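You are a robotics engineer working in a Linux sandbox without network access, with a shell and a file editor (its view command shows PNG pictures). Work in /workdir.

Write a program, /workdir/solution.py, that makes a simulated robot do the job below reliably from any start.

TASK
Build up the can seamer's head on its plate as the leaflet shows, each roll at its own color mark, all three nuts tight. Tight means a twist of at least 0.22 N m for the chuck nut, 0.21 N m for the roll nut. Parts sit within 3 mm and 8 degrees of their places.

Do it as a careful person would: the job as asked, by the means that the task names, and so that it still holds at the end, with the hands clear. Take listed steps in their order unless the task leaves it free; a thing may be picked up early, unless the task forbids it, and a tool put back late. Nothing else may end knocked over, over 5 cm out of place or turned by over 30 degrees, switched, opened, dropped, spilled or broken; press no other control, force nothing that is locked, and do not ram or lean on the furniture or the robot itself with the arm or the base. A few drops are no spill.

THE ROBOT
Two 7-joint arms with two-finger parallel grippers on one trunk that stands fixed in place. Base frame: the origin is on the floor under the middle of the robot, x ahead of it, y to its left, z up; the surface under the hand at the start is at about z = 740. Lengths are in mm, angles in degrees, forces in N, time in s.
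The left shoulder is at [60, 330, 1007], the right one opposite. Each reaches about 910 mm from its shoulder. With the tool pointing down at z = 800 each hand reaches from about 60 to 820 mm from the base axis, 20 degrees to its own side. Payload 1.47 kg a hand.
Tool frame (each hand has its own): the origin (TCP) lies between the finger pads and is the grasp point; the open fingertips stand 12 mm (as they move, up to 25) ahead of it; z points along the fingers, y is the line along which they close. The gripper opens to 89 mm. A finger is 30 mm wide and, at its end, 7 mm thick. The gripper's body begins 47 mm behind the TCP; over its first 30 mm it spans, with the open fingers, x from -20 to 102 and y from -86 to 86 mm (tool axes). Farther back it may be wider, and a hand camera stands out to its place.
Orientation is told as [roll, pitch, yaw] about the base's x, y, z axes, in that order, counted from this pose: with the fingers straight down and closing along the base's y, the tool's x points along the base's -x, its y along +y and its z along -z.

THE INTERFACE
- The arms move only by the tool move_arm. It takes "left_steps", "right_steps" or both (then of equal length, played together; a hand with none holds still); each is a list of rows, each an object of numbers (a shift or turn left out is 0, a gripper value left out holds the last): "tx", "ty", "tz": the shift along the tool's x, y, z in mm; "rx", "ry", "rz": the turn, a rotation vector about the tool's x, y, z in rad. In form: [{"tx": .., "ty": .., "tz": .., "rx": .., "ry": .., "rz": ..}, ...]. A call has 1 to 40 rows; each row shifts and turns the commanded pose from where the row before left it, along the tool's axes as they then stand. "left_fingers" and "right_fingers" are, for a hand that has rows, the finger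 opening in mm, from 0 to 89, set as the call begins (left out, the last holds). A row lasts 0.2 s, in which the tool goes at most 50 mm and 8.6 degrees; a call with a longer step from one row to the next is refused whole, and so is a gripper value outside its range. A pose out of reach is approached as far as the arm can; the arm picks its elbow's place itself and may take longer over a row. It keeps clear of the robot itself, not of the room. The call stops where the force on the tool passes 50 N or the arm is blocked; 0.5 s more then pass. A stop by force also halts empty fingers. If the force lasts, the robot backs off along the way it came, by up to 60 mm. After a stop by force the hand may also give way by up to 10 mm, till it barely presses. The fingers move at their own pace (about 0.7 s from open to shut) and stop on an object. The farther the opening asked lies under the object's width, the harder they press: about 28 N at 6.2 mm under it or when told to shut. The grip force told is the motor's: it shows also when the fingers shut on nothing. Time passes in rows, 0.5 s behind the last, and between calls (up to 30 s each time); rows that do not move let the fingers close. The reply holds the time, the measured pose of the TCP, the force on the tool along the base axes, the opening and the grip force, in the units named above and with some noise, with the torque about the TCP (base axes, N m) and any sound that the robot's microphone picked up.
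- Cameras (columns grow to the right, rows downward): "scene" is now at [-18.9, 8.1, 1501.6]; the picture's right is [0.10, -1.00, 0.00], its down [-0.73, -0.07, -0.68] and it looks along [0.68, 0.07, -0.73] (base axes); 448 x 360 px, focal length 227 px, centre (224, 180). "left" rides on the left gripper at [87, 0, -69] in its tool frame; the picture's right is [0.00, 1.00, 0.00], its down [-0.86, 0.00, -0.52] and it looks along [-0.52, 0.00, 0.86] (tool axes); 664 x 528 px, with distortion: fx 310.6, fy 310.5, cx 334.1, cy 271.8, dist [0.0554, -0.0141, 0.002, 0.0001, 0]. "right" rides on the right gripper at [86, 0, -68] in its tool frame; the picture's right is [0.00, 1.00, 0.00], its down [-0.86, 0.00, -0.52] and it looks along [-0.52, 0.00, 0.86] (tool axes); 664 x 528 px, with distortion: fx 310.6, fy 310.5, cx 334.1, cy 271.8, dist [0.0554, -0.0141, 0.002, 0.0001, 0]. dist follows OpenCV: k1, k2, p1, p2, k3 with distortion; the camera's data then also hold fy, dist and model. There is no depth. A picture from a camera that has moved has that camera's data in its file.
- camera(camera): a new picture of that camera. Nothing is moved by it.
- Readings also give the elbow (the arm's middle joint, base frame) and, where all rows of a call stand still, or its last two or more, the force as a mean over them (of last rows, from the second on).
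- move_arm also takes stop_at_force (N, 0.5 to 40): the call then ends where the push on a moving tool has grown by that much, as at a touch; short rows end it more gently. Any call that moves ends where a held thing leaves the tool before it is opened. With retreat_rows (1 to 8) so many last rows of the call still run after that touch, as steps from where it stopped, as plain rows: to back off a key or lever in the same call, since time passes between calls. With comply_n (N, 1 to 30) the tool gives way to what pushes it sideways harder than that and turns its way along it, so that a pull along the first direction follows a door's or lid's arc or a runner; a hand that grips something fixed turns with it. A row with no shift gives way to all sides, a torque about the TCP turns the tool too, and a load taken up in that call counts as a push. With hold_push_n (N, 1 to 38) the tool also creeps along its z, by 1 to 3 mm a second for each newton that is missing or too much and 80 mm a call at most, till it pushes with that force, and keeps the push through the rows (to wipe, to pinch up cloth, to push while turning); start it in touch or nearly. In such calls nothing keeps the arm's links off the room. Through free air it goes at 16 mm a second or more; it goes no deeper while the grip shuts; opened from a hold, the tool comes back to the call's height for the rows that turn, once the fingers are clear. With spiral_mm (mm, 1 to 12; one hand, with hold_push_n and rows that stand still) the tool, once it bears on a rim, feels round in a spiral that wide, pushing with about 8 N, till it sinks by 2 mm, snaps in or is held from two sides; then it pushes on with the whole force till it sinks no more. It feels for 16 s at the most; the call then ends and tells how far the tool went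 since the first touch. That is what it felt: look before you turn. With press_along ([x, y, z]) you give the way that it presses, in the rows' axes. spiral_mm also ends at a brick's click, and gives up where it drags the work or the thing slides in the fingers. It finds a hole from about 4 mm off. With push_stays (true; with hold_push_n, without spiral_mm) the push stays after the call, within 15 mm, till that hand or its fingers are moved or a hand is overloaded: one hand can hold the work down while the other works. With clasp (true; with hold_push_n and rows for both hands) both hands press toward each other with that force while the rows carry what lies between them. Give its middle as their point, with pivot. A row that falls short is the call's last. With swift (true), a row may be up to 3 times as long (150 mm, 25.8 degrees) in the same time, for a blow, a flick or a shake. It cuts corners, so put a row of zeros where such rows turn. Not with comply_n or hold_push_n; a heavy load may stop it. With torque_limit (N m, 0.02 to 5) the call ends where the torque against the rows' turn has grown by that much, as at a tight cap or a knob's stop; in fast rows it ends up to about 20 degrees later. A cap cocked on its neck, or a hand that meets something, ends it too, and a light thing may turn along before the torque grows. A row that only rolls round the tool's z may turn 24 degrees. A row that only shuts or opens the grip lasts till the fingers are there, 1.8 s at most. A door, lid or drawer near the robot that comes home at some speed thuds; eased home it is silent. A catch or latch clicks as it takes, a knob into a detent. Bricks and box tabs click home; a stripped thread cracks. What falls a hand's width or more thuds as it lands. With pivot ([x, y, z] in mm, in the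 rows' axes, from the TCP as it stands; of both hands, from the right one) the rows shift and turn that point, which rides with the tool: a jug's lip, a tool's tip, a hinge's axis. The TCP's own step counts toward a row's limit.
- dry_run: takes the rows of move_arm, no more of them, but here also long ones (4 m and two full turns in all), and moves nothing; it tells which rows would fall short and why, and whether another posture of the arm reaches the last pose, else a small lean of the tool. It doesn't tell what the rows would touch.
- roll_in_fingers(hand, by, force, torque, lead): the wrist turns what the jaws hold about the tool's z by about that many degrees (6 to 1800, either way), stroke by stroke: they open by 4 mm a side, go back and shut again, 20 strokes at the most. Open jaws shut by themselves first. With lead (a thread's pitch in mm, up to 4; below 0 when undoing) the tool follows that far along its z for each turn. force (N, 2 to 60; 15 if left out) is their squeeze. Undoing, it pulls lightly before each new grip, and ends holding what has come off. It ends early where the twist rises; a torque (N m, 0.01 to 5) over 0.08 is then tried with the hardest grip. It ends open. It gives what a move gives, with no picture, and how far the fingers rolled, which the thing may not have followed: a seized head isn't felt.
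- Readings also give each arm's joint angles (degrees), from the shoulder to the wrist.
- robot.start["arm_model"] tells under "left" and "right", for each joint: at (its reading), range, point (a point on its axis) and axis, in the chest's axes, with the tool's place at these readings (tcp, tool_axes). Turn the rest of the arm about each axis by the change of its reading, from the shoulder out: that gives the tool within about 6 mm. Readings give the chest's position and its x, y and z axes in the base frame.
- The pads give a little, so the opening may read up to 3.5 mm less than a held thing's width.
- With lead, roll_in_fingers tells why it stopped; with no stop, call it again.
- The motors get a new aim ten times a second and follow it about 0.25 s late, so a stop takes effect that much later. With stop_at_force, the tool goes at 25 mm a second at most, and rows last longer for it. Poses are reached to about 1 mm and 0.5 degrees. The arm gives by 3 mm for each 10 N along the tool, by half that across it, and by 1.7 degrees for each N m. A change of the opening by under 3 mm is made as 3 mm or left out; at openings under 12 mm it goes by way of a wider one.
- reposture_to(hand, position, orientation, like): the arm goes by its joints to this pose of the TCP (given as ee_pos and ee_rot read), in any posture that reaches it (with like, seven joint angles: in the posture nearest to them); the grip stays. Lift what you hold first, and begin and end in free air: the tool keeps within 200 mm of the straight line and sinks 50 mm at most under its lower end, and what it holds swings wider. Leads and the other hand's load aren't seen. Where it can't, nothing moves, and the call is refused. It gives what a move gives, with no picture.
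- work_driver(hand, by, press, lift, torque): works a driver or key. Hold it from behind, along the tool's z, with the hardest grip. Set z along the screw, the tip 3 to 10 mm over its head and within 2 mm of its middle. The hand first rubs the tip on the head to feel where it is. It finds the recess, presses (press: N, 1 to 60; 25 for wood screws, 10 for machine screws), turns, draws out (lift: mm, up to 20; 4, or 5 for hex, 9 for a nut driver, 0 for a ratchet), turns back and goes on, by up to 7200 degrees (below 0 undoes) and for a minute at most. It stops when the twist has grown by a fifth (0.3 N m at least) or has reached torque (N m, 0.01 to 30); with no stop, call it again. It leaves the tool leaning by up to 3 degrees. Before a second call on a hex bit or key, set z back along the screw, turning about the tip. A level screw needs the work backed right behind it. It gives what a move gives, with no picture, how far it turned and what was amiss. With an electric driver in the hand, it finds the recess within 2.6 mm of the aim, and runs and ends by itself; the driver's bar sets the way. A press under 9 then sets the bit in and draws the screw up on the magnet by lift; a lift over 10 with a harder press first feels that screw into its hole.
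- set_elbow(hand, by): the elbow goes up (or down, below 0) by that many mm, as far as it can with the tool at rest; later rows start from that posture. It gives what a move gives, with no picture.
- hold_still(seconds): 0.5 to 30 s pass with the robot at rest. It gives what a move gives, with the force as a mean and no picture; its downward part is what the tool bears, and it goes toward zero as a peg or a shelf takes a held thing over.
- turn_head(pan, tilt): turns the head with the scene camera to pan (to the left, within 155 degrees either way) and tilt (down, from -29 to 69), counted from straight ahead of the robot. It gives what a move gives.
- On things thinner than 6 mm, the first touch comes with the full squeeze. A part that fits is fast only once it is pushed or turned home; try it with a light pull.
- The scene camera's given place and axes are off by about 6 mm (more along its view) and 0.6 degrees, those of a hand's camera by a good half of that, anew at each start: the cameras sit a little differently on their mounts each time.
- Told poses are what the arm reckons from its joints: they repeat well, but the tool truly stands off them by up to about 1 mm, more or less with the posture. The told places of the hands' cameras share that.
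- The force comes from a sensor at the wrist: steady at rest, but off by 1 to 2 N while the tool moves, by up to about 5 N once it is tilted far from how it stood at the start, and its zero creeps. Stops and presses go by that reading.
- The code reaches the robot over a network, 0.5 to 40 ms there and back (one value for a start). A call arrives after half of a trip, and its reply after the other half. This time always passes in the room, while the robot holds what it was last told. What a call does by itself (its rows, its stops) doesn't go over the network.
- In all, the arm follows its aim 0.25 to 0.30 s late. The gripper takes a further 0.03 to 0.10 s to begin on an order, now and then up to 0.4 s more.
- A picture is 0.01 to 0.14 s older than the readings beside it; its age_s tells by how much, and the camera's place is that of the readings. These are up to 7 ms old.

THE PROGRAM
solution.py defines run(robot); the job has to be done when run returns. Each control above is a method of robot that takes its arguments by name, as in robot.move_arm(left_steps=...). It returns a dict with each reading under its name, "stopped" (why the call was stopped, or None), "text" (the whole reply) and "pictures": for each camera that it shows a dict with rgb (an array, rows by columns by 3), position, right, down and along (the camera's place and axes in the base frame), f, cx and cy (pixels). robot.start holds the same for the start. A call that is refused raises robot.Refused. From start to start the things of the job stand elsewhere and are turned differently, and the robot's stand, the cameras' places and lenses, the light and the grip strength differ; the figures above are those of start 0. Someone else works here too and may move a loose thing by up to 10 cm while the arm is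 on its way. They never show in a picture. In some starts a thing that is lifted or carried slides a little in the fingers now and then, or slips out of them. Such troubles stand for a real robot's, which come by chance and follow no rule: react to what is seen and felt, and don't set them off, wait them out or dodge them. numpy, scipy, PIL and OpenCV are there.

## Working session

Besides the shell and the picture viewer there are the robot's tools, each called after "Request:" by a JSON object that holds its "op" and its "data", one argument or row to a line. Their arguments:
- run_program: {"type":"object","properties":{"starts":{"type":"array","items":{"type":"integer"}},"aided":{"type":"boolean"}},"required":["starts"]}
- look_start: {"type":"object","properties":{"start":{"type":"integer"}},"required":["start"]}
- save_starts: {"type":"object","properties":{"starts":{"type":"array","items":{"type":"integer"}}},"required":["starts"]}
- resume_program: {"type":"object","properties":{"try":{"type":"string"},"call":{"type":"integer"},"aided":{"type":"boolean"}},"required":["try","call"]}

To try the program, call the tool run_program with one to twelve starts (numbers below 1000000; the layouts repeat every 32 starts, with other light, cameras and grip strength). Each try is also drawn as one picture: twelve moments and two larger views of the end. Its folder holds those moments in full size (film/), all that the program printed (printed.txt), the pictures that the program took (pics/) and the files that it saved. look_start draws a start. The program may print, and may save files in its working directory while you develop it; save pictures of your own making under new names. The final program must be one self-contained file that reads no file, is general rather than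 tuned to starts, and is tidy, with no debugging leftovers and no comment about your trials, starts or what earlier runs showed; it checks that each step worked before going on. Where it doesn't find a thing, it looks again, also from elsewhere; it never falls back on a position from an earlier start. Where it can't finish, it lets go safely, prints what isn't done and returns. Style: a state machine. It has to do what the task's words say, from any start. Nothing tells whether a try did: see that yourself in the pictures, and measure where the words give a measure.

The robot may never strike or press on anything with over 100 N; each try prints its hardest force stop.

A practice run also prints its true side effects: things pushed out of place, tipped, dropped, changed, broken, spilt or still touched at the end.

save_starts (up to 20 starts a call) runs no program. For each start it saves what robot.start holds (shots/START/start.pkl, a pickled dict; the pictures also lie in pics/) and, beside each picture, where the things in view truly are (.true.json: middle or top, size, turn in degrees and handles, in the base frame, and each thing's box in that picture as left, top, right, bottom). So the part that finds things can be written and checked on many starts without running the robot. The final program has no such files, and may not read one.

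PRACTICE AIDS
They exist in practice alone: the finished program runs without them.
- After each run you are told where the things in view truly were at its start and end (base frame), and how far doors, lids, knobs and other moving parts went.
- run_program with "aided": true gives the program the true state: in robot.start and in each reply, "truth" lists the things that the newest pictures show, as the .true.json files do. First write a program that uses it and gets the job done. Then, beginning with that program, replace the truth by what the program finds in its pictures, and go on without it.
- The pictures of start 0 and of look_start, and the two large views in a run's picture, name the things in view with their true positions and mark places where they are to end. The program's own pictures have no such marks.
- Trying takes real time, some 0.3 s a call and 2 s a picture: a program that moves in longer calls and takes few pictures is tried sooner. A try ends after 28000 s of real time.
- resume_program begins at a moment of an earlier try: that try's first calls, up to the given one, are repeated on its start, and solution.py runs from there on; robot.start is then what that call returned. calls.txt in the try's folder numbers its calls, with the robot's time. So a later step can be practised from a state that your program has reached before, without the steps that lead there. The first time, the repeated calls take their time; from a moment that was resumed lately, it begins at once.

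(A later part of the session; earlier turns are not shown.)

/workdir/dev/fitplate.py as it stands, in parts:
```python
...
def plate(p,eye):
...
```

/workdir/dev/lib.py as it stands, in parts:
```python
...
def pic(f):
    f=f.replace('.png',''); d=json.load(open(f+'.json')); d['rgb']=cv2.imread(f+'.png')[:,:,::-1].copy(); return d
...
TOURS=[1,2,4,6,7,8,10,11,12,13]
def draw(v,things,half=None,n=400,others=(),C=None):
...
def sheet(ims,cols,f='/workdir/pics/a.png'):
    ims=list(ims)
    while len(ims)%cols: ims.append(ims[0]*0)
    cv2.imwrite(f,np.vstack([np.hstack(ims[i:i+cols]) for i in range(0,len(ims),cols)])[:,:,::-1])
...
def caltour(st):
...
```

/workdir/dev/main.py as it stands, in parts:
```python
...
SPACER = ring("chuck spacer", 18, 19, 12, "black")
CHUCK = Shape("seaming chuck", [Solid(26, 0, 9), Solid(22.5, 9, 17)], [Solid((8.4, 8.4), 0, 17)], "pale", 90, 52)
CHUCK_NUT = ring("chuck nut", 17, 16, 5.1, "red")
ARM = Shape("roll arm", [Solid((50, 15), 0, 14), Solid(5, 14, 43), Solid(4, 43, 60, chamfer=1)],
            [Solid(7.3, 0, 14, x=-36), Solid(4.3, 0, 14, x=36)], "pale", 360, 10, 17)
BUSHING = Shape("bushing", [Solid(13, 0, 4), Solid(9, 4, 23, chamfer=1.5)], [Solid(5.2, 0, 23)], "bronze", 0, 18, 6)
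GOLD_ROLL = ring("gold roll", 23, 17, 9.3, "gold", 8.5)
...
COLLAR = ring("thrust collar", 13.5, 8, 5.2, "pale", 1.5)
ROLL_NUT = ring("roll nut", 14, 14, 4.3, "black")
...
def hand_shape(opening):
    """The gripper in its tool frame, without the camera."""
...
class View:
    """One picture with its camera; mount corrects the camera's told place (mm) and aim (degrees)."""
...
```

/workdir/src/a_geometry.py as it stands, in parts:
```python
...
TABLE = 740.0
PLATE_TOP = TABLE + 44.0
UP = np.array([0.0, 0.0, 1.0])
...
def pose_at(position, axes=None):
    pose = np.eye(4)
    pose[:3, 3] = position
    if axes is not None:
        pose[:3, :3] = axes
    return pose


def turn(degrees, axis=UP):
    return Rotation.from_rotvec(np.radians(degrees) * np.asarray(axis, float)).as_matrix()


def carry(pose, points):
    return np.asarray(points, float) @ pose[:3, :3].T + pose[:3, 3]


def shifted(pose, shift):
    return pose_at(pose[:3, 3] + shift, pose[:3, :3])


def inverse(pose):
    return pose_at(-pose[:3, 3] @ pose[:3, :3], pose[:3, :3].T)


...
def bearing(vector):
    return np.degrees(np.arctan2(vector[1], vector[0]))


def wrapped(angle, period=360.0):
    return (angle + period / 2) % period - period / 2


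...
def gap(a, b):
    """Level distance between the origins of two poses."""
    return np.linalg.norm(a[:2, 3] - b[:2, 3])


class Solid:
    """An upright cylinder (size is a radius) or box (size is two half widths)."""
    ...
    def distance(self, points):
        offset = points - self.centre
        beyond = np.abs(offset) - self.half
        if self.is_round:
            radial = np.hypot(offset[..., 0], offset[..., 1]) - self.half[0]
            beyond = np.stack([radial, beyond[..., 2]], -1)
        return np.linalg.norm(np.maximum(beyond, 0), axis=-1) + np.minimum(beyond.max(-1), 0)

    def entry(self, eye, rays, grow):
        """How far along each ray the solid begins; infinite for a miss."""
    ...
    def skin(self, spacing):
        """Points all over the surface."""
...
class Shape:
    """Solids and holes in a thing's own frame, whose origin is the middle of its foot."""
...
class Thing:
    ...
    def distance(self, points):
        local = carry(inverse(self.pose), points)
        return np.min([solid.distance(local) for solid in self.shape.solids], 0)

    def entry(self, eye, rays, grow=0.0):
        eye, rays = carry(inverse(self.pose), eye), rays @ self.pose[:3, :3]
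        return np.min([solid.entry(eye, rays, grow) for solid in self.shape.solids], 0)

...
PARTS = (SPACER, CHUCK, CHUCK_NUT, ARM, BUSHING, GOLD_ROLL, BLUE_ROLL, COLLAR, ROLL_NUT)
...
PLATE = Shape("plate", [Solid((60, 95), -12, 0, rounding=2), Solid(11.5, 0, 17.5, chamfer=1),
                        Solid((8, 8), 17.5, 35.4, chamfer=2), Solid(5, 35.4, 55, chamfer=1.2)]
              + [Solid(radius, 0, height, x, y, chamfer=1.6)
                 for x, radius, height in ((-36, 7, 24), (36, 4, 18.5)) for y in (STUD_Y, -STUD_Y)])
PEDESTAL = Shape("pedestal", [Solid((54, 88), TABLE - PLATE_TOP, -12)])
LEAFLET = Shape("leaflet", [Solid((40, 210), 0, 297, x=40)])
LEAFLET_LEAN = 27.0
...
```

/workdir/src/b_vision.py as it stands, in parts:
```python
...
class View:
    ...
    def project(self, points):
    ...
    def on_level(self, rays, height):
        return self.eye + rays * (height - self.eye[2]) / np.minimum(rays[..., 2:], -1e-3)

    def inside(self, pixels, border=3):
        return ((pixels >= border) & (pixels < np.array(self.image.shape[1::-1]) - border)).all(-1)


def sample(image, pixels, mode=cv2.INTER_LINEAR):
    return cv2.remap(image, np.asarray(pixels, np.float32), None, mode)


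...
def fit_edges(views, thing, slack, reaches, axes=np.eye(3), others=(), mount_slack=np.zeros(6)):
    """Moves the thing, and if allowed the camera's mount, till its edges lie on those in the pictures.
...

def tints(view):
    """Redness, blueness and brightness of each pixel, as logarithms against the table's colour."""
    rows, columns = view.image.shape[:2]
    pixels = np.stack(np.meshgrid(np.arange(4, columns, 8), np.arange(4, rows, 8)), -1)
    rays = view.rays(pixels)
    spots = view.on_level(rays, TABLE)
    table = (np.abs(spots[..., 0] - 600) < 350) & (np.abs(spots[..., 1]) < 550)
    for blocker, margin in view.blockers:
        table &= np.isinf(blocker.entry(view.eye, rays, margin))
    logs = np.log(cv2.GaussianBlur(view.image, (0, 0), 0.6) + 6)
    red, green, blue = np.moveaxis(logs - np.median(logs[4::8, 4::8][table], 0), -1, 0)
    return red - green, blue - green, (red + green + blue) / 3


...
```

View /workdir/pics/a.png

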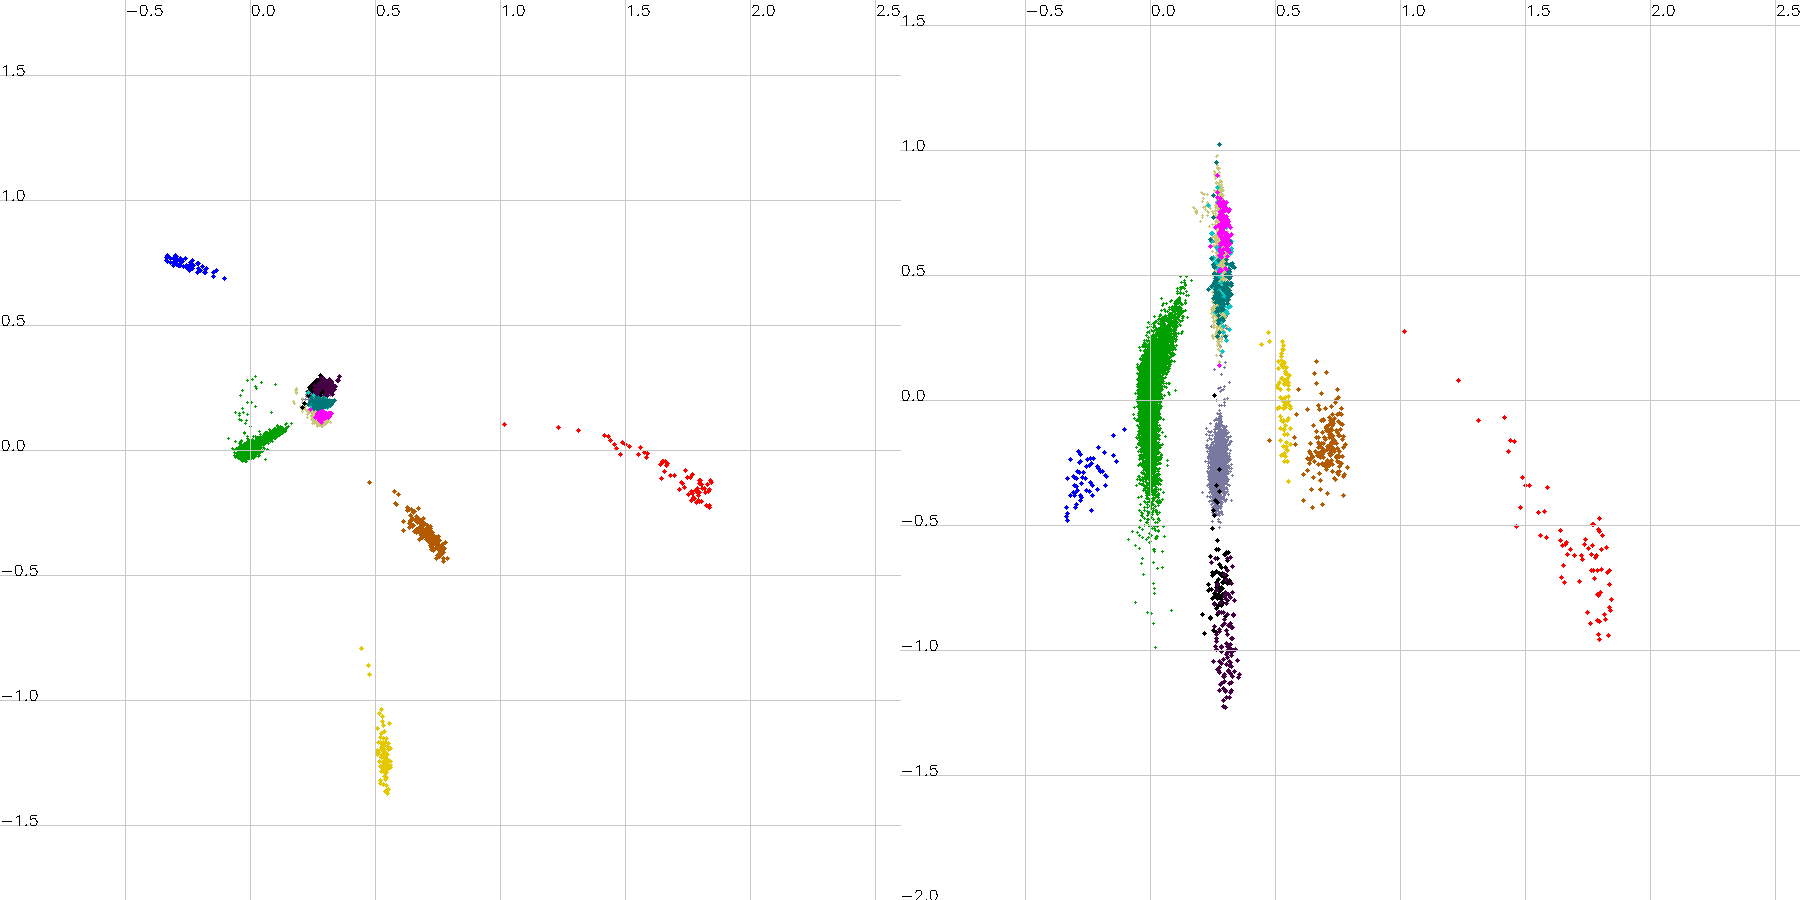

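View /workdir/pics/b.png

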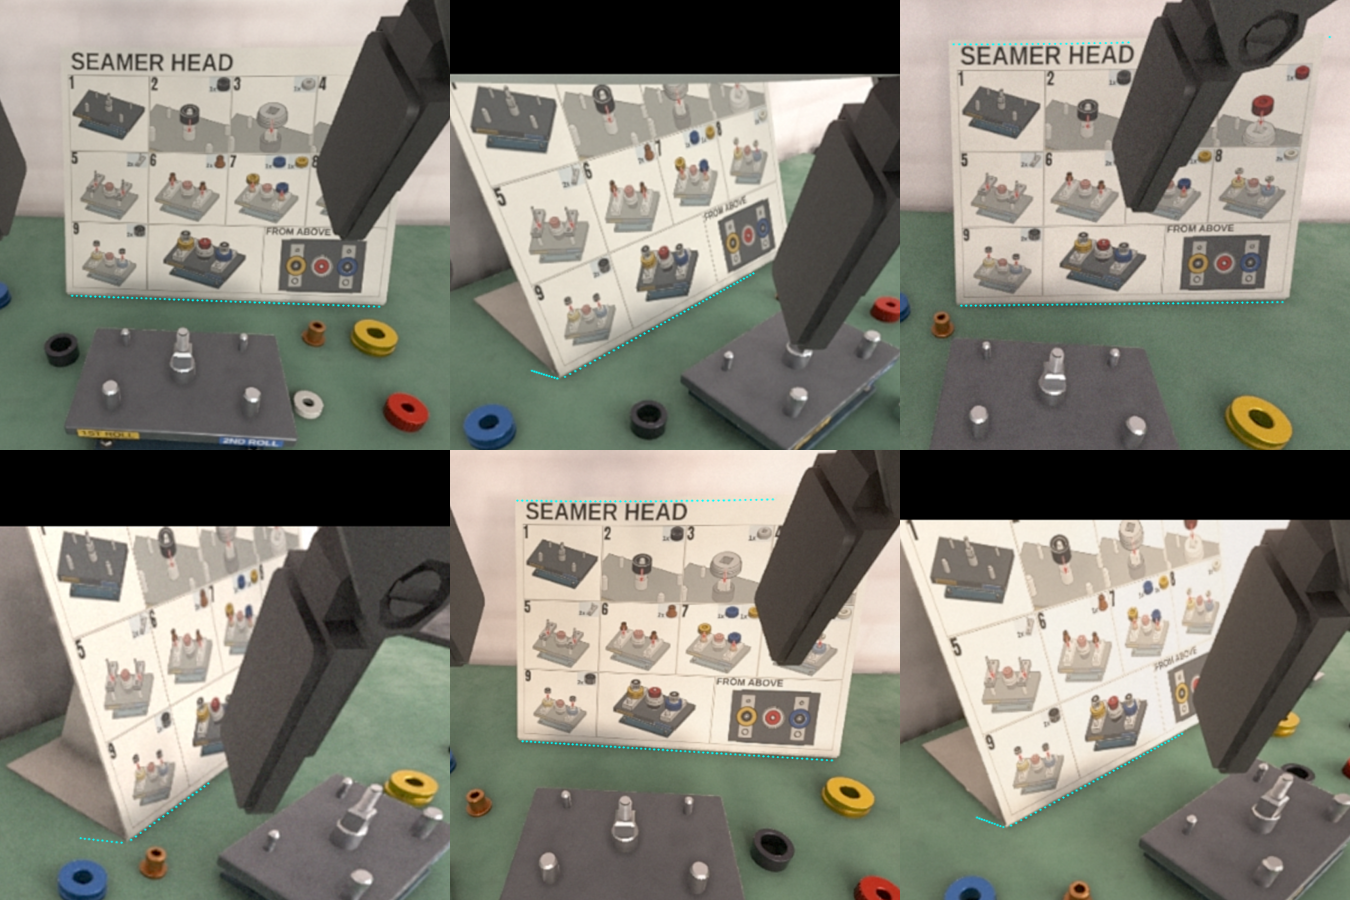

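```bash
cd /workdir/src; python - <<'E'
s=open('a_geometry.py').read()
s=s.replace('LEAFLET = Shape("leaflet", [Solid((40, 210), 0, 297, x=40)])','LEAFLET = Shape("leaflet", [Solid((90, 210), 0, 297, x=90)])')
open('a_geometry.py','w').write(s)
s=open('b_vision.py').read()
s=s[:s.index('def tints(view):')]+'''def free_sight(view, rays, blockers):
    clear = np.ones(rays.shape[:-1], bool)
    for blocker, margin in blockers:
        clear &= np.isinf(blocker.entry(view.eye, rays, margin))
    return clear


def pixel_grid(left, top, right, bottom, step):
    return np.stack(np.meshgrid(np.arange(left, right, step), np.arange(top, bottom, step)), -1)


def over_table(spots):
    return (np.abs(spots[..., 0] - 620) < 370) & (np.abs(spots[..., 1]) < 640)


def colour_masks(view):
    """The pixels of each colour, judged against the table's green so that the light doesn't matter."""
    rows, columns = view.image.shape[:2]
    rays = view.rays(pixel_grid(4, 4, columns, rows, 8))
    logs = np.log(cv2.GaussianBlur(view.image, (0, 0), 0.7) + 6)
    table = logs[4::8, 4::8][over_table(view.on_level(rays, TABLE)) & free_sight(view, rays, view.blockers)]
    greenness = table[:, 1] - (table[:, 0] + table[:, 2]) / 2
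    table = table[(greenness > 0.1) & (greenness < 0.4)]
    reference = np.median(table, 0) if len(table) > 20 else np.log([85, 115, 92])
    red, green, blue = np.moveaxis(logs - reference, -1, 0)
    red, blue, bright = red - green, blue - green, (red + green + blue) / 3
    grey = (red > 0.17) & (red < 0.45) & (blue > 0.02) & (blue < 0.45)
    return {"pale": grey & (bright > 0.05),
            "grey": grey & (bright > -0.75) & (bright < 0.3),
            "black": (grey & (bright < -0.1)) | ((bright < -0.8) & (red > 0.08) & (red < 0.6) & (blue > 0)),
            "blue": (blue > 0.45) & (red < 0.12),
            "gold": (blue < -0.62) & (red > 0.25) & (red < 0.75),
            "bronze": (red > 0.42) & (red < 1.1) & (blue < -0.08) & (blue > -0.75),
            "red": (red > 0.9) & (blue > -0.45)}


def match_outline(view, mask, height, centre, span, yaws, weights):
    """Best level pose, near centre, for a pattern of weights(x, y) laid over a mask seen from above."""
    cell = 3.0
    steps = np.arange(-span - 260, span + 260, cell)
    grid = np.stack(np.broadcast_arrays(centre[0] + steps[:, None], centre[1] + steps, height), -1)
    above = sample(2 * mask.astype(np.float32) - 1, view.project(grid))
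    above *= free_sight(view, grid - view.eye, view.blockers)
    allowed = (np.abs(steps[:, None]) <= span) & (np.abs(steps) <= span)
    x, y = np.meshgrid(*[np.arange(-84, 85) * cell] * 2, indexing="ij")
    best = -np.inf, None
    for yaw in yaws:
        cos, sin = turn(yaw)[:2, 0]
        pattern = weights(cos * x + sin * y, cos * y - sin * x).astype(np.float32)
        scores = cv2.filter2D(above, -1, pattern / np.abs(pattern).sum(), borderType=cv2.BORDER_CONSTANT) * allowed
        if scores.max() > best[0]:
            best = scores.max(), pose_at(grid[np.unravel_index(scores.argmax(), scores.shape)], turn(yaw))
    return best


def find_plate(view, centre, span):
    """The plate as a grey rectangle with table round it, or None."""
    def weights(x, y):
        beyond = np.maximum(np.abs(x) - 60, np.abs(y) - 95)
        return 1.0 * ((beyond < 0) & (beyond > -25)) - 1.0 * ((beyond > 0) & (beyond < 18))

    score, pose = match_outline(view, colour_masks(view)["grey"], PLATE_TOP, centre, span, range(-40, 41, 2), weights)
    return Thing(PLATE, pose, score) if score > 0.4 else None


def find_leaflet(view, plate):
    """The leaflet, by the pale foot of its page somewhere behind the plate, or None."""
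    def weights(x, y):
        page = (x > 0) & (x < 12) & (np.abs(y) < 210)
        ends = (x > 0) & (x < 30) & (np.abs(np.abs(y) - 228) < 12)
        return 1.0 * page - 1.0 * ((x < 0) & (x > -12) & (np.abs(y) < 210)) - 1.0 * ends

    score, pose = match_outline(view, colour_masks(view)["pale"], TABLE, carry(plate.pose, [220, 0, 0]), 150,
                                range(-20, 21), weights)
    return Thing(LEAFLET, pose @ pose_at([0, 0, 0], turn(LEAFLET_LEAN, [0, 1, 0])), score) if score > 0.35 else None


def gold_side(view, plate):
    """+1 if the gold mark is on the plate's left and the blue one on its right, -1 if the reverse, 0 if unseen."""
    masks, votes = colour_masks(view), 0.0
    for side in (1, -1):
        label = [[-60, side * y, z] for y in range(40, 80, 2) for z in (-9, -7.5, -6, -4.5)]
        pixels = view.project(carry(plate.pose, label))[None]
        gold, blue = (sample(masks[colour].astype(np.float32), pixels).mean() for colour in ("gold", "blue"))
        votes += side * (gold - blue)
    return int(np.sign(votes)) if abs(votes) > 0.25 else 0


def match_colour(view, evidence, part, span):
    """Slides a part by up to span to where its colour fills it and ends round it.

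    evidence is +1 on that colour, -1 off it and 0 where hidden; returns the agreement and the share in sight.
    """
    middle = carry(part.pose, part.shape.solids[0].centre)
    scale = view.focal[0] / ((middle - view.eye) @ view.pose[:3, 2])
    corners = view.project(carry(part.pose, np.vstack([solid.skin(12) for solid in part.shape.solids])))
    low, high = corners.min(0) - 6 * scale - 2, corners.max(0) + 6 * scale + 2
    step = max(1.0, scale)
    pixels = pixel_grid(*low, *high, step)
    rays = view.rays(pixels)
    depth = part.entry(view.eye, rays)
    own = np.isfinite(depth)
    band = np.isfinite(part.entry(view.eye, rays, 4.0)) & np.isinf(part.entry(view.eye, rays, 1.2))
    if part.shape.colour == "pale":
        # Bright metal mirrors the table in its walls, so only the faces count.
        hits = view.eye + rays * np.where(own, depth, 0)[..., None]
        own &= part.distance(hits + 0.5 * UP) > 0.4
        for hole in part.shape.holes:
            in_hole = own & (hole.distance(carry(inverse(part.pose), hits)) < 0.01)
            own, band = own & ~in_hole, band | in_hole
    pattern = ((own / max(own.sum(), 1) - band / max(band.sum(), 1)) / 2).astype(np.float32)
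    pad = int(span * scale / step)
    around = sample(evidence, pixel_grid(*(low - pad * step), *(high + pad * step), step))
    scores = cv2.matchTemplate(around, pattern, cv2.TM_CCORR)
    row, column = np.unravel_index(scores.argmax(), scores.shape)
    in_sight = np.abs(around[row:row + len(own), column:column + own.shape[1]] * pattern).sum()
    pixel = view.project(middle) + (np.array([column, row]) - pad) * step
    part.pose = shifted(part.pose, view.on_level(view.rays(pixel), middle[2]) - middle) if pad else part.pose
    return scores.max(), in_sight


def fit_loose(view, evidence, shape, spot, blockers):
    """The part of this shape that best explains a patch of colour at a spot on the table, or None."""
    guesses = [Thing(shape, pose_at([*spot[:2], TABLE], turn(yaw))) for yaw in range(0, int(shape.period) or 1, 10)]
    for guess in guesses:
        guess.score = match_colour(view, evidence, guess, 18)[0]
    guesses.sort(key=lambda guess: -guess.score)
    part = guesses[0]
    if part.score < 0.25:
        return None
    match_colour(view, evidence, part, 6)
    ways = [part] + [Thing(shape, part.pose @ pose_at([0, 0, 0], turn(shape.period * share)))
                     for share in ([0.5] if shape.period else [])]
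    for way in ways:
        scale = view.focal[0] / np.linalg.norm(way.pose[:3, 3] - view.eye)
        support = fit_edges([view], way, [2, 2, 0, 0, 0, 10 if shape.period else 0],
                            (2 + 2 * scale, 2 + scale, 2, 1.5), others=blockers)
        agreement, in_sight = match_colour(view, evidence, way, 0)
        way.score = (agreement / in_sight + support) / 2 if in_sight > 0.65 else 0.0
    return max(ways, key=lambda way: way.score)


def find_parts(view, shapes, fixtures):
    """The parts of these shapes that stand on the table in this picture."""
    rows, columns = view.image.shape[:2]
    rays = view.rays(pixel_grid(1, 1, columns + 1, rows + 1, 3))
    spots = view.on_level(rays, TABLE)
    sight = free_sight(view, rays, view.blockers + [(thing, 3.0) for thing in fixtures])
    sight &= over_table(spots) & (np.linalg.norm(spots - view.eye, axis=-1) < 620)
    sight = sight.repeat(3, 0).repeat(3, 1)[:rows, :columns]
    masks, found = colour_masks(view), []
    for colour in dict.fromkeys(shape.colour for shape in shapes):
        evidence = ((2.0 * masks[colour] - 1) * sight).astype(np.float32)
        patches = cv2.morphologyEx((evidence > 0).astype(np.uint8), cv2.MORPH_CLOSE, np.ones((3, 3)))
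        _, _, stats, middles = cv2.connectedComponentsWithStats(patches)
        for area, middle in zip(stats[1:, cv2.CC_STAT_AREA], middles[1:]):
            spot = view.on_level(view.rays(middle), TABLE + 12)
            area = area * ((spot - view.eye) @ view.pose[:3, 2] / view.focal[0]) ** 2
            for shape in shapes:
                if shape.colour == colour and 0.25 < area / (4 * shape.solids[0].half[:2].prod()) < 4:
                    found.append(fit_loose(view, evidence, shape, spot, fixtures))
    parts = []
    for part in sorted(filter(None, found), key=lambda part: -part.score):
        if part.score > 0.5 and all(other.distance(part.pose[:3, 3] + 3 * UP) > 8 for other in parts):
            parts.append(part)
    return parts
'''
open('b_vision.py','w').write(s)
E
cd ../dev; cat > t5.py <<'E'
from lib import *
bad=[]; S={}; T=0
for st in (TOURS if len(sys.argv)<2 else map(int,sys.argv[1:])):
    t=caltour(st); fx=[t['plate'],Thing(PEDESTAL,t['plate'].pose),t['leaflet']]; cnt={id(p):0 for p in t['parts']}
    lf=[find_leaflet(t[h][0],t['plate']) for h in('left','right')]
    print(st,'leaflet',[(l.pose[:2,3]-t['leaflet'].pose[:2,3],round(bearing(l.pose[:,0])-bearing(t['leaflet'].pose[:,0])),round(float(l.score),2)) if l else None for l in lf],'gold',[gold_side(t[h][i],t['plate']) for h in('left','right') for i in(0,1)],find_plate(t['scene'],(640,0),350).score)
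    for v in t['left']+t['right']:
        t0=time.time(); ps=find_parts(v,PARTS,fx); T+=time.time()-t0
        for p in ps:
            m=[q for q in t['parts'] if q.shape is p.shape and gap(p.pose,q.pose)<12]
            if not m: bad.append(draw(v,[p],50,200)); print('  FALSE',v.f[-13:],p.shape.name,round(float(p.score),2),p.pose[:2,3]); continue
            cnt[id(m[0])]+=1; dy=wrapped(bearing(p.pose[:,0])-bearing(m[0].pose[:,0]),p.shape.period) if p.shape.period else 0
            S.setdefault(p.shape.name,[]).append([p.score,gap(p.pose,m[0].pose),abs(dy)])
            if abs(dy)>10: bad.append(draw(v,[p],None,200)); print('  YAW',v.f[-13:],p.shape.name,round(dy),round(float(p.score),2),round(np.linalg.norm(v.eye-p.pose[:3,3])))
        for q in t['parts']:
            P=carry(q.pose,np.vstack([s.skin(8) for s in q.shape.solids]))
            if np.linalg.norm(q.pose[:3,3]-v.eye)<520 and v.inside(v.project(P)).all() and all((b.entry(v.eye,P-v.eye,m)>1).all() for b,m in v.blockers+[(f,3) for f in fx]) and not any(p.shape is q.shape and gap(p.pose,q.pose)<12 for p in ps):
                bad.append(draw(v,[q],50,200)); print('  MISS',v.f[-13:],q.shape.name,round(np.linalg.norm(v.eye-q.pose[:3,3])))
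    print('  counts',list(cnt.values()))
for k,x in S.items(): print('%-14s'%k,len(x),'score',np.percentile(np.array(x)[:,0],[0,5,50]),'err',np.percentile(np.array(x)[:,1],[50,95,100]),'yaw',np.percentile(np.array(x)[:,2],[50,95]))
print(T); bad and sheet(bad[:54],9)
E
python t5.py 2>&1 | tail -90
```

```text
1 leaflet [(array([ 3.27, -1.5 ]), 0, 0.95), (array([3.27, 1.5 ]), 0, 0.91)] gold [1, 0, 1, 1] 0.8559104
  FALSE /013_left.png roll arm 0.5 [300.27 -52.07]
  YAW /016_left.png seaming chuck 11 0.85 474
  FALSE 024_right.png roll nut 0.51 [751.8  204.55]
  FALSE 041_right.png thrust collar 0.56 [571.32  82.5 ]
  counts [5, 5, 13, 7, 9, 6, 12, 11, 5, 10, 11, 8, 2]
2 leaflet [(array([6.26, 1.79]), 0, 0.93), (array([3.26, 1.79]), 0, 0.93)] gold [1, 0, 1, 0] 0.8114205
  YAW /012_left.png roll arm -176 0.65 304
  FALSE /022_left.png thrust collar 0.51 [775.46  -8.76]
  YAW 039_right.png seaming chuck -11 0.83 379
  counts [11, 9, 11, 12, 11, 8, 8, 7, 7, 12, 8, 10, 2]
4 leaflet [(array([5.06, 5.03]), 0, 0.86), (array([5.06, 8.03]), 0, 0.88)] gold [1, 0, 1, 1] 0.81161445
  FALSE /013_left.png thrust collar 0.52 [ 647.53 -261.92]
  FALSE 027_right.png thrust collar 0.52 [ 721.87 -221.76]
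  FALSE 032_right.png thrust collar 0.51 [ 716.94 -225.47]
  counts [4, 13, 9, 7, 13, 2, 6, 8, 7, 8, 5, 2, 4]
6 leaflet [(array([ 2.76, -4.85]), 0, 0.98), (array([2.76, 4.15]), 0, 0.91)] gold [1, 1, 0, 0] 0.77108306
  FALSE 030_right.png thrust collar 0.59 [ 745.47 -498.09]
  FALSE 032_right.png thrust collar 0.6 [ 742.17 -499.41]
  counts [9, 11, 9, 6, 6, 7, 1, 3, 4, 8, 5, 10, 5]
7 leaflet [(array([ 4.98, -7.38]), 0, 0.9), (array([ 4.98, -7.38]), 0, 0.87)] gold [1, 0, 1, 0] 0.7296705
  FALSE /008_left.png thrust collar 0.68 [477.12 213.13]
  FALSE 034_right.png thrust collar 0.69 [538.21 255.24]
  FALSE 041_right.png thrust collar 0.54 [410.56 146.09]
  counts [3, 3, 6, 11, 10, 11, 8, 5, 7, 10, 5, 6, 5]
8 leaflet [(array([ 3.61, -2.88]), 0, 0.88), (array([0.61, 0.12]), 0, 0.86)] gold [1, 1, 0, 0] 0.8326169
  FALSE 027_right.png thrust collar 0.56 [ 838.78 -347.21]
  counts [9, 10, 11, 10, 7, 5, 3, 4, 6, 4, 10, 7, 5]
10 leaflet [(array([2.72, 2.09]), 0, 0.82), (array([2.72, 2.09]), -1, 0.83)] gold [1, 0, 1, 1] 0.80674434
  FALSE /013_left.png thrust collar 0.54 [ 620.22 -315.37]
  FALSE 042_right.png thrust collar 0.5 [559.37  66.03]
  counts [10, 4, 6, 10, 12, 9, 14, 10, 7, 11, 11, 7, 1]
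11 leaflet [(array([3.59, 2.43]), 0, 0.97), (array([6.59, 5.43]), 0, 0.92)] gold [1, 0, 1, 1] 0.8161586
  FALSE /006_left.png thrust collar 0.64 [766.17 427.98]
  FALSE /020_left.png thrust collar 0.56 [729.2  -70.09]
  FALSE 027_right.png roll nut 0.59 [495.8  144.88]
  counts [10, 13, 5, 10, 9, 5, 10, 12, 7, 11, 4, 1, 7]
12 leaflet [(array([3.65, 0.51]), 0, 0.94), (array([3.65, 3.51]), 0, 0.91)] gold [1, 0, 1, 1] 0.7916423
  FALSE 029_right.png thrust collar 0.51 [ 766.73 -310.29]
  counts [9, 10, 2, 13, 13, 10, 3, 8, 11, 9, 5, 7, 8]
13 leaflet [(array([2.2 , 1.99]), 0, 0.85), (array([ 8.2 , 10.99]), 0, 0.85)] gold [1, 0, 1, 0] 0.8617832
  FALSE 039_right.png thrust collar 0.51 [472.57 -75.3 ]
  counts [12, 8, 2, 12, 6, 9, 9, 12, 7, 6, 6, 2, 11]
thrust collar  161 score [0.82 0.87 0.92] err [0.89 2.44 7.17] yaw [0. 0.]
blue roll      68 score [0.64 0.77 0.86] err [1.37 3.68 5.26] yaw [0. 0.]
roll arm       148 score [0.65 0.81 0.89] err [1.01 2.31 6.46] yaw [0.26 0.77]
gold roll      96 score [0.68 0.71 0.83] err [0.98 3.01 4.9 ] yaw [0. 0.]
chuck nut      70 score [0.73 0.75 0.83] err [1.11 3.07 5.19] yaw [0. 0.]
bushing        178 score [0.64 0.67 0.76] err [1.   3.11 6.6 ] yaw [0. 0.]
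chuck spacer   82 score [0.5  0.6  0.69] err [ 0.88  3.94 10.48] yaw [0. 0.]
roll nut       110 score [0.51 0.59 0.71] err [1.02 3.22 6.37] yaw [0. 0.]
seaming chuck  86 score [0.73 0.76 0.81] err [0.71 2.15 3.49] yaw [1.65 7.54]
130.04996347427368
```

View /workdir/pics/a.png

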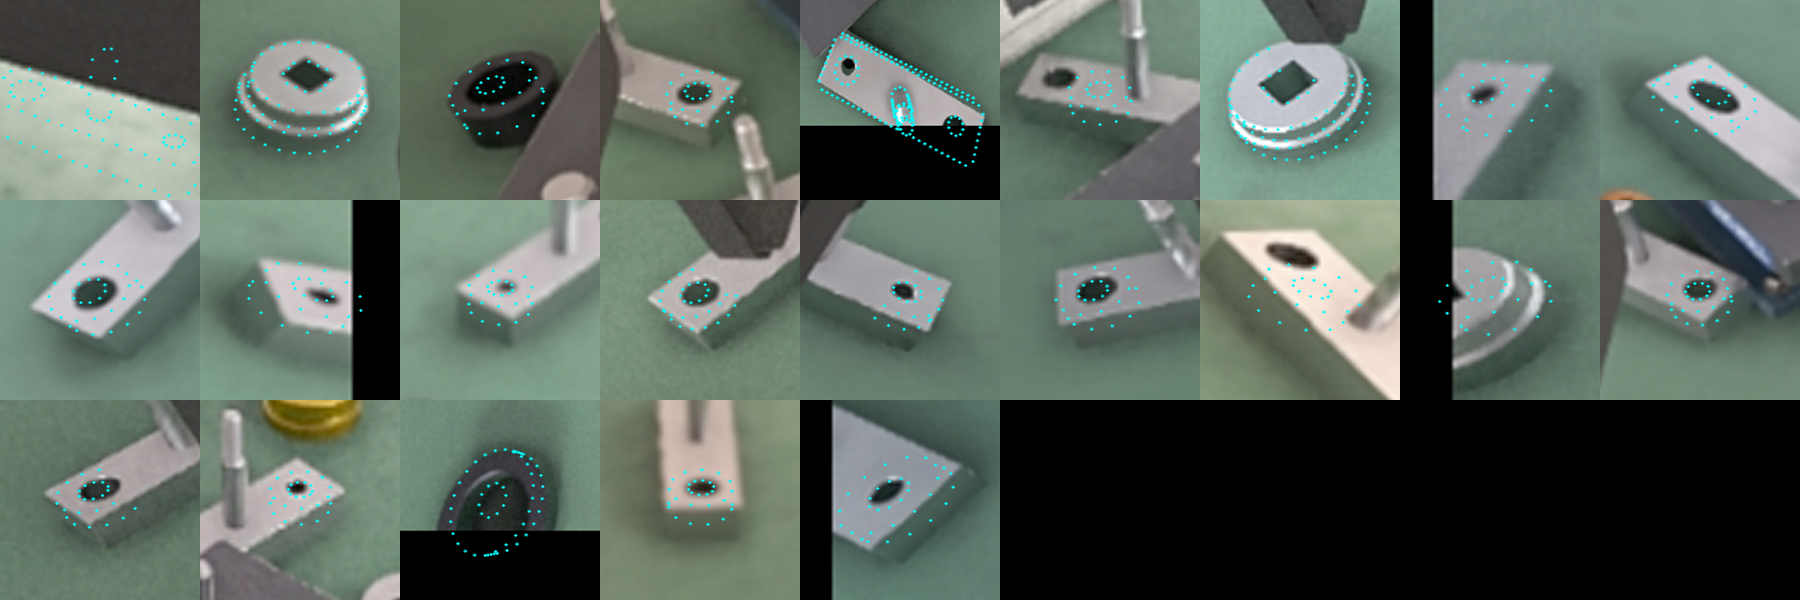

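```bash
cd /workdir/dev; cat > t6.py <<'E'
from lib import *
D='/workdir/runs/004_start0/pics/'
vs=[View(pic(D+'%03d_left'%i)) for i in(8,11,15,18,22,25,29,32,36,39,43,46,50,53)]
nom=pose_at([86.5,0,-69],np.array([[0,1,0],[-.8572,0,-.515],[-.515,0,.8572]]).T)
def blk(v): v.tool=v.told@inverse(nom); v.blockers=[(Thing(hand_shape(89),v.tool),4)]; return v
vs=[blk(v) for v in vs]; p=Thing(PLATE,pose_at([640,10,784])); fit_edges(vs,p,[3,3,0,0,0,1],(10,6,5,3,2,2,1.5),mount_slack=np.array([6,6,6,.6,.6,.6])); ml=vs[0].mount; print(ml,p.pose[:3,3])
ims=[]
for s,xy,yaw,fs in[(COLLAR,(441,159),0,'061_left 063_left 066_left'),(BUSHING,(636,250),0,'071_left 073_left 075_left'),(ROLL_NUT,(639,373),0,'080_left 082_left 085_left'),(ARM,(429,36),-8,'090_left 092_left 095_left'),(CHUCK_NUT,(459,-159),0,'101_right 103_right 106_right'),(SPACER,(524,-104),0,'111_right 113_right 115_right'),(GOLD_ROLL,(630,-192),0,'120_right 122_right 125_right'),(CHUCK,(564,-362),4,'129_right 132_right 134_right')]:
    w=[blk(View(pic(D+f),ml if 'left' in f else np.zeros(6))) for f in fs.split()]
    for v in w[::2]+w[1:2]:
        q=Thing(s,pose_at([*xy,740],turn(yaw))); fit_edges([v],q,[5,5,0,0,0,5*bool(s.period)],(16,12,10,8,6)); sup=fit_edges([v],q,[5,5,8,0,0,5*bool(s.period)],(6,4,3,3,2,2,1.5)); print(s.name,q.pose[:3,3],round(sup,2))
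        ims.append(draw(v,[q],s.solids[0].half[0]*1.3+3,300))
sheet(ims,6)
E
python t6.py
```

```text
[ 1.18  1.87 -2.55 -0.23 -0.01  0.25] [640.22  10.49 784.  ]
thrust collar [441.14 159.8  741.4 ] 0.81
thrust collar [440.42 159.38 740.86] 0.76
thrust collar [440.2  159.52 741.54] 0.83
bushing [638.83 251.13 737.85] 0.68
bushing [635.99 251.   740.96] 0.73
bushing [636.02 251.32 741.26] 0.74
roll nut [642.54 373.69 735.75] 0.82
roll nut [642.99 373.41 738.74] 0.8
roll nut [641.9  373.99 737.56] 0.8
roll arm [429.    37.22 741.97] 0.86
roll arm [428.74  36.55 740.99] 0.75
roll arm [428.87  37.11 741.42] 0.88
chuck nut [ 459.72 -159.62  734.7 ] 0.38
chuck nut [ 470.18 -159.12  730.6 ] 0.83
chuck nut [ 465.19 -159.09  726.79] 0.81
chuck spacer [ 525.32 -105.37  735.72] 0.22
chuck spacer [ 533.15 -103.85  732.24] 0.74
chuck spacer [ 529.03 -103.87  728.81] 0.67
gold roll [ 628.22 -191.36  732.91] 0.29
gold roll [ 639.89 -191.48  732.13] 0.7
gold roll [ 636.32 -191.69  727.55] 0.55
seaming chuck [ 563.27 -362.    734.99] 0.48
seaming chuck [ 572.23 -361.89  733.37] 0.71
seaming chuck [ 566.24 -362.21  733.02] 0.51
```

View /workdir/pics/a.png

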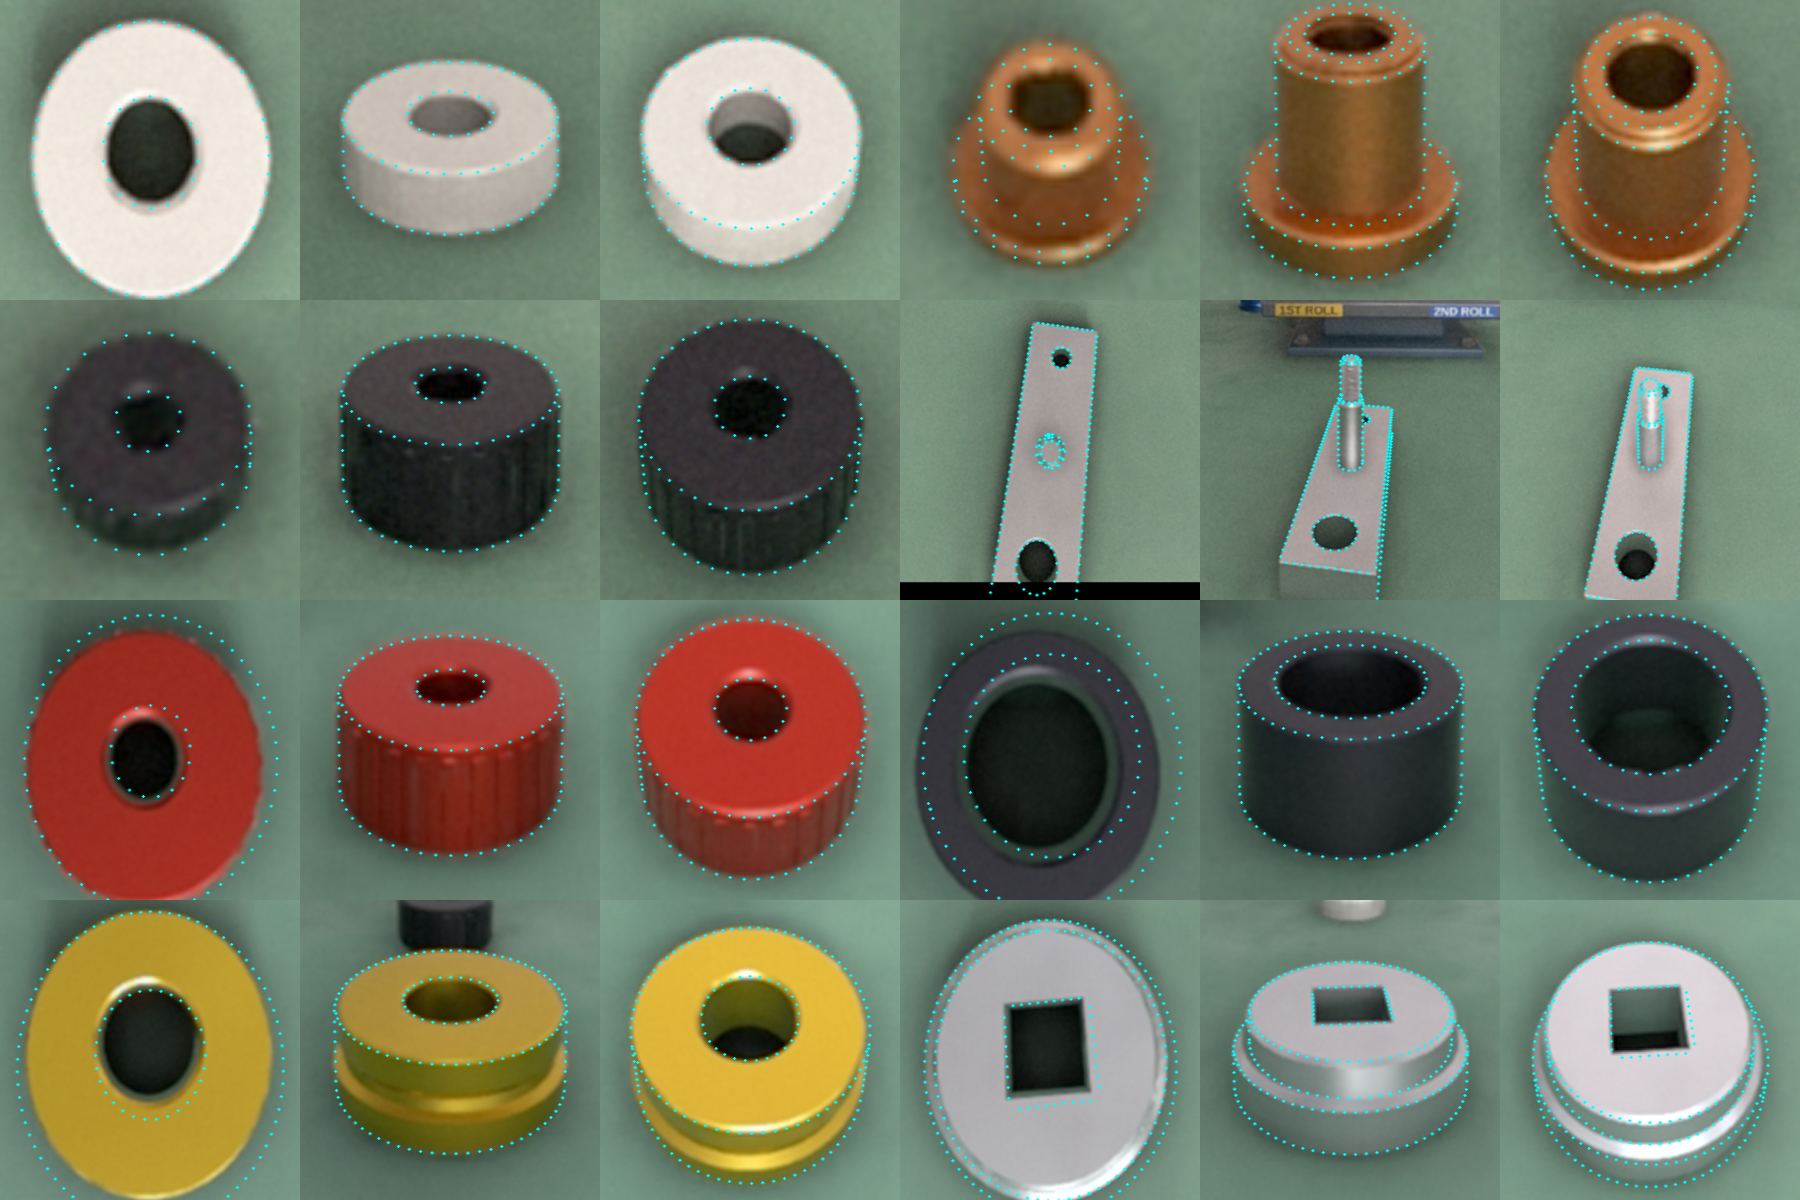

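```bash
cd /workdir/dev; cat > t7.py <<'E'
from lib import *
def mk(g):
    def fe(view, pixels, normals, reach):
        offsets = np.arange(-reach - 2, reach + 2.01, 0.25)
        line, along = pixels[:, None] + normals[:, None] * offsets[:, None], normals[:, None, ::-1] * [1, -1]
        profile = sum(sample(view.image, line + k * along, cv2.INTER_CUBIC) for k in (-1, 0, 1)) / 3
        m=np.maximum(profile,1).mean(1,keepdims=True)
        profile=(np.maximum(profile,1)/m)**g*m/g
        slope = 4 * np.linalg.norm(gaussian_filter1d(profile, 2, axis=1, order=1), axis=2)
        before, here, after, offsets = slope[:, :-2], slope[:, 1:-1], slope[:, 2:], offsets[1:-1]
        peaks = (here > before) & (here >= after) & (np.abs(offsets) <= reach)
        best = np.arange(len(pixels)), np.argmax(peaks * here * np.exp(-0.5 * (offsets / reach) ** 2), 1)
        a, b, c = before[best], here[best], after[best]
        return offsets[best[1]] + 0.125 * (a - c) / np.minimum(a - 2 * b + c, -1e-6), b * peaks[best]
    return fe
TT=[caltour(st) for st in TOURS]
for g in(.5,1,2.2):
    main.find_edges=mk(g); S={}
    for t in TT:
        for v in t['left'][1:6]+t['right'][1:6]:
            for q in t['parts']:
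                P=carry(q.pose,np.vstack([s.skin(8) for s in q.shape.solids])); d=np.linalg.norm(q.pose[:3,3]-v.eye)
                if d<400 and v.inside(v.project(P)).all() and all((b.entry(v.eye,P-v.eye,m)>1).all() for b,m in v.blockers+[(t['plate'],3)]):
                    p=Thing(q.shape,q.pose); fit_edges([v],p,[3,3,0,0,0,0],(3,2)); s=fit_edges([v],p,[30,30,30,0,0,3*bool(q.shape.period)],(2,2,1.5,1.5))
                    r=q.shape.solids[0].half[0]; S.setdefault(q.shape.name,[]).append([(d/np.linalg.norm(p.pose[:3,3]-v.eye)-1)*r,s])
    print(g,{k:(round(float(np.median(np.array(x)[:,0])),2),round(float(np.median(np.array(x)[:,1])),2)) for k,x in S.items()})
E
python t7.py
```

```text
0.5 {'gold roll': (-0.48, 0.8), 'bushing': (0.08, 0.67), 'chuck nut': (-0.56, 0.83), 'roll arm': (0.4, 0.77), 'roll nut': (-0.55, 0.8), 'thrust collar': (0.16, 0.81), 'chuck spacer': (-0.2, 0.78), 'seaming chuck': (0.45, 0.69), 'blue roll': (-0.52, 0.87)}
1 {'gold roll': (-0.46, 0.84), 'bushing': (0.07, 0.72), 'chuck nut': (-0.45, 0.89), 'roll arm': (0.28, 0.81), 'roll nut': (-0.45, 0.86), 'thrust collar': (0.07, 0.87), 'chuck spacer': (-0.12, 0.83), 'seaming chuck': (0.37, 0.7), 'blue roll': (-0.45, 0.87)}
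2.2 {'gold roll': (-0.49, 0.73), 'bushing': (0.06, 0.75), 'chuck nut': (-0.23, 0.85), 'roll arm': (0.11, 0.83), 'roll nut': (-0.22, 0.86), 'thrust collar': (-0.05, 0.86), 'chuck spacer': (0.03, 0.86), 'seaming chuck': (0.21, 0.7), 'blue roll': (-0.3, 0.8)}
```

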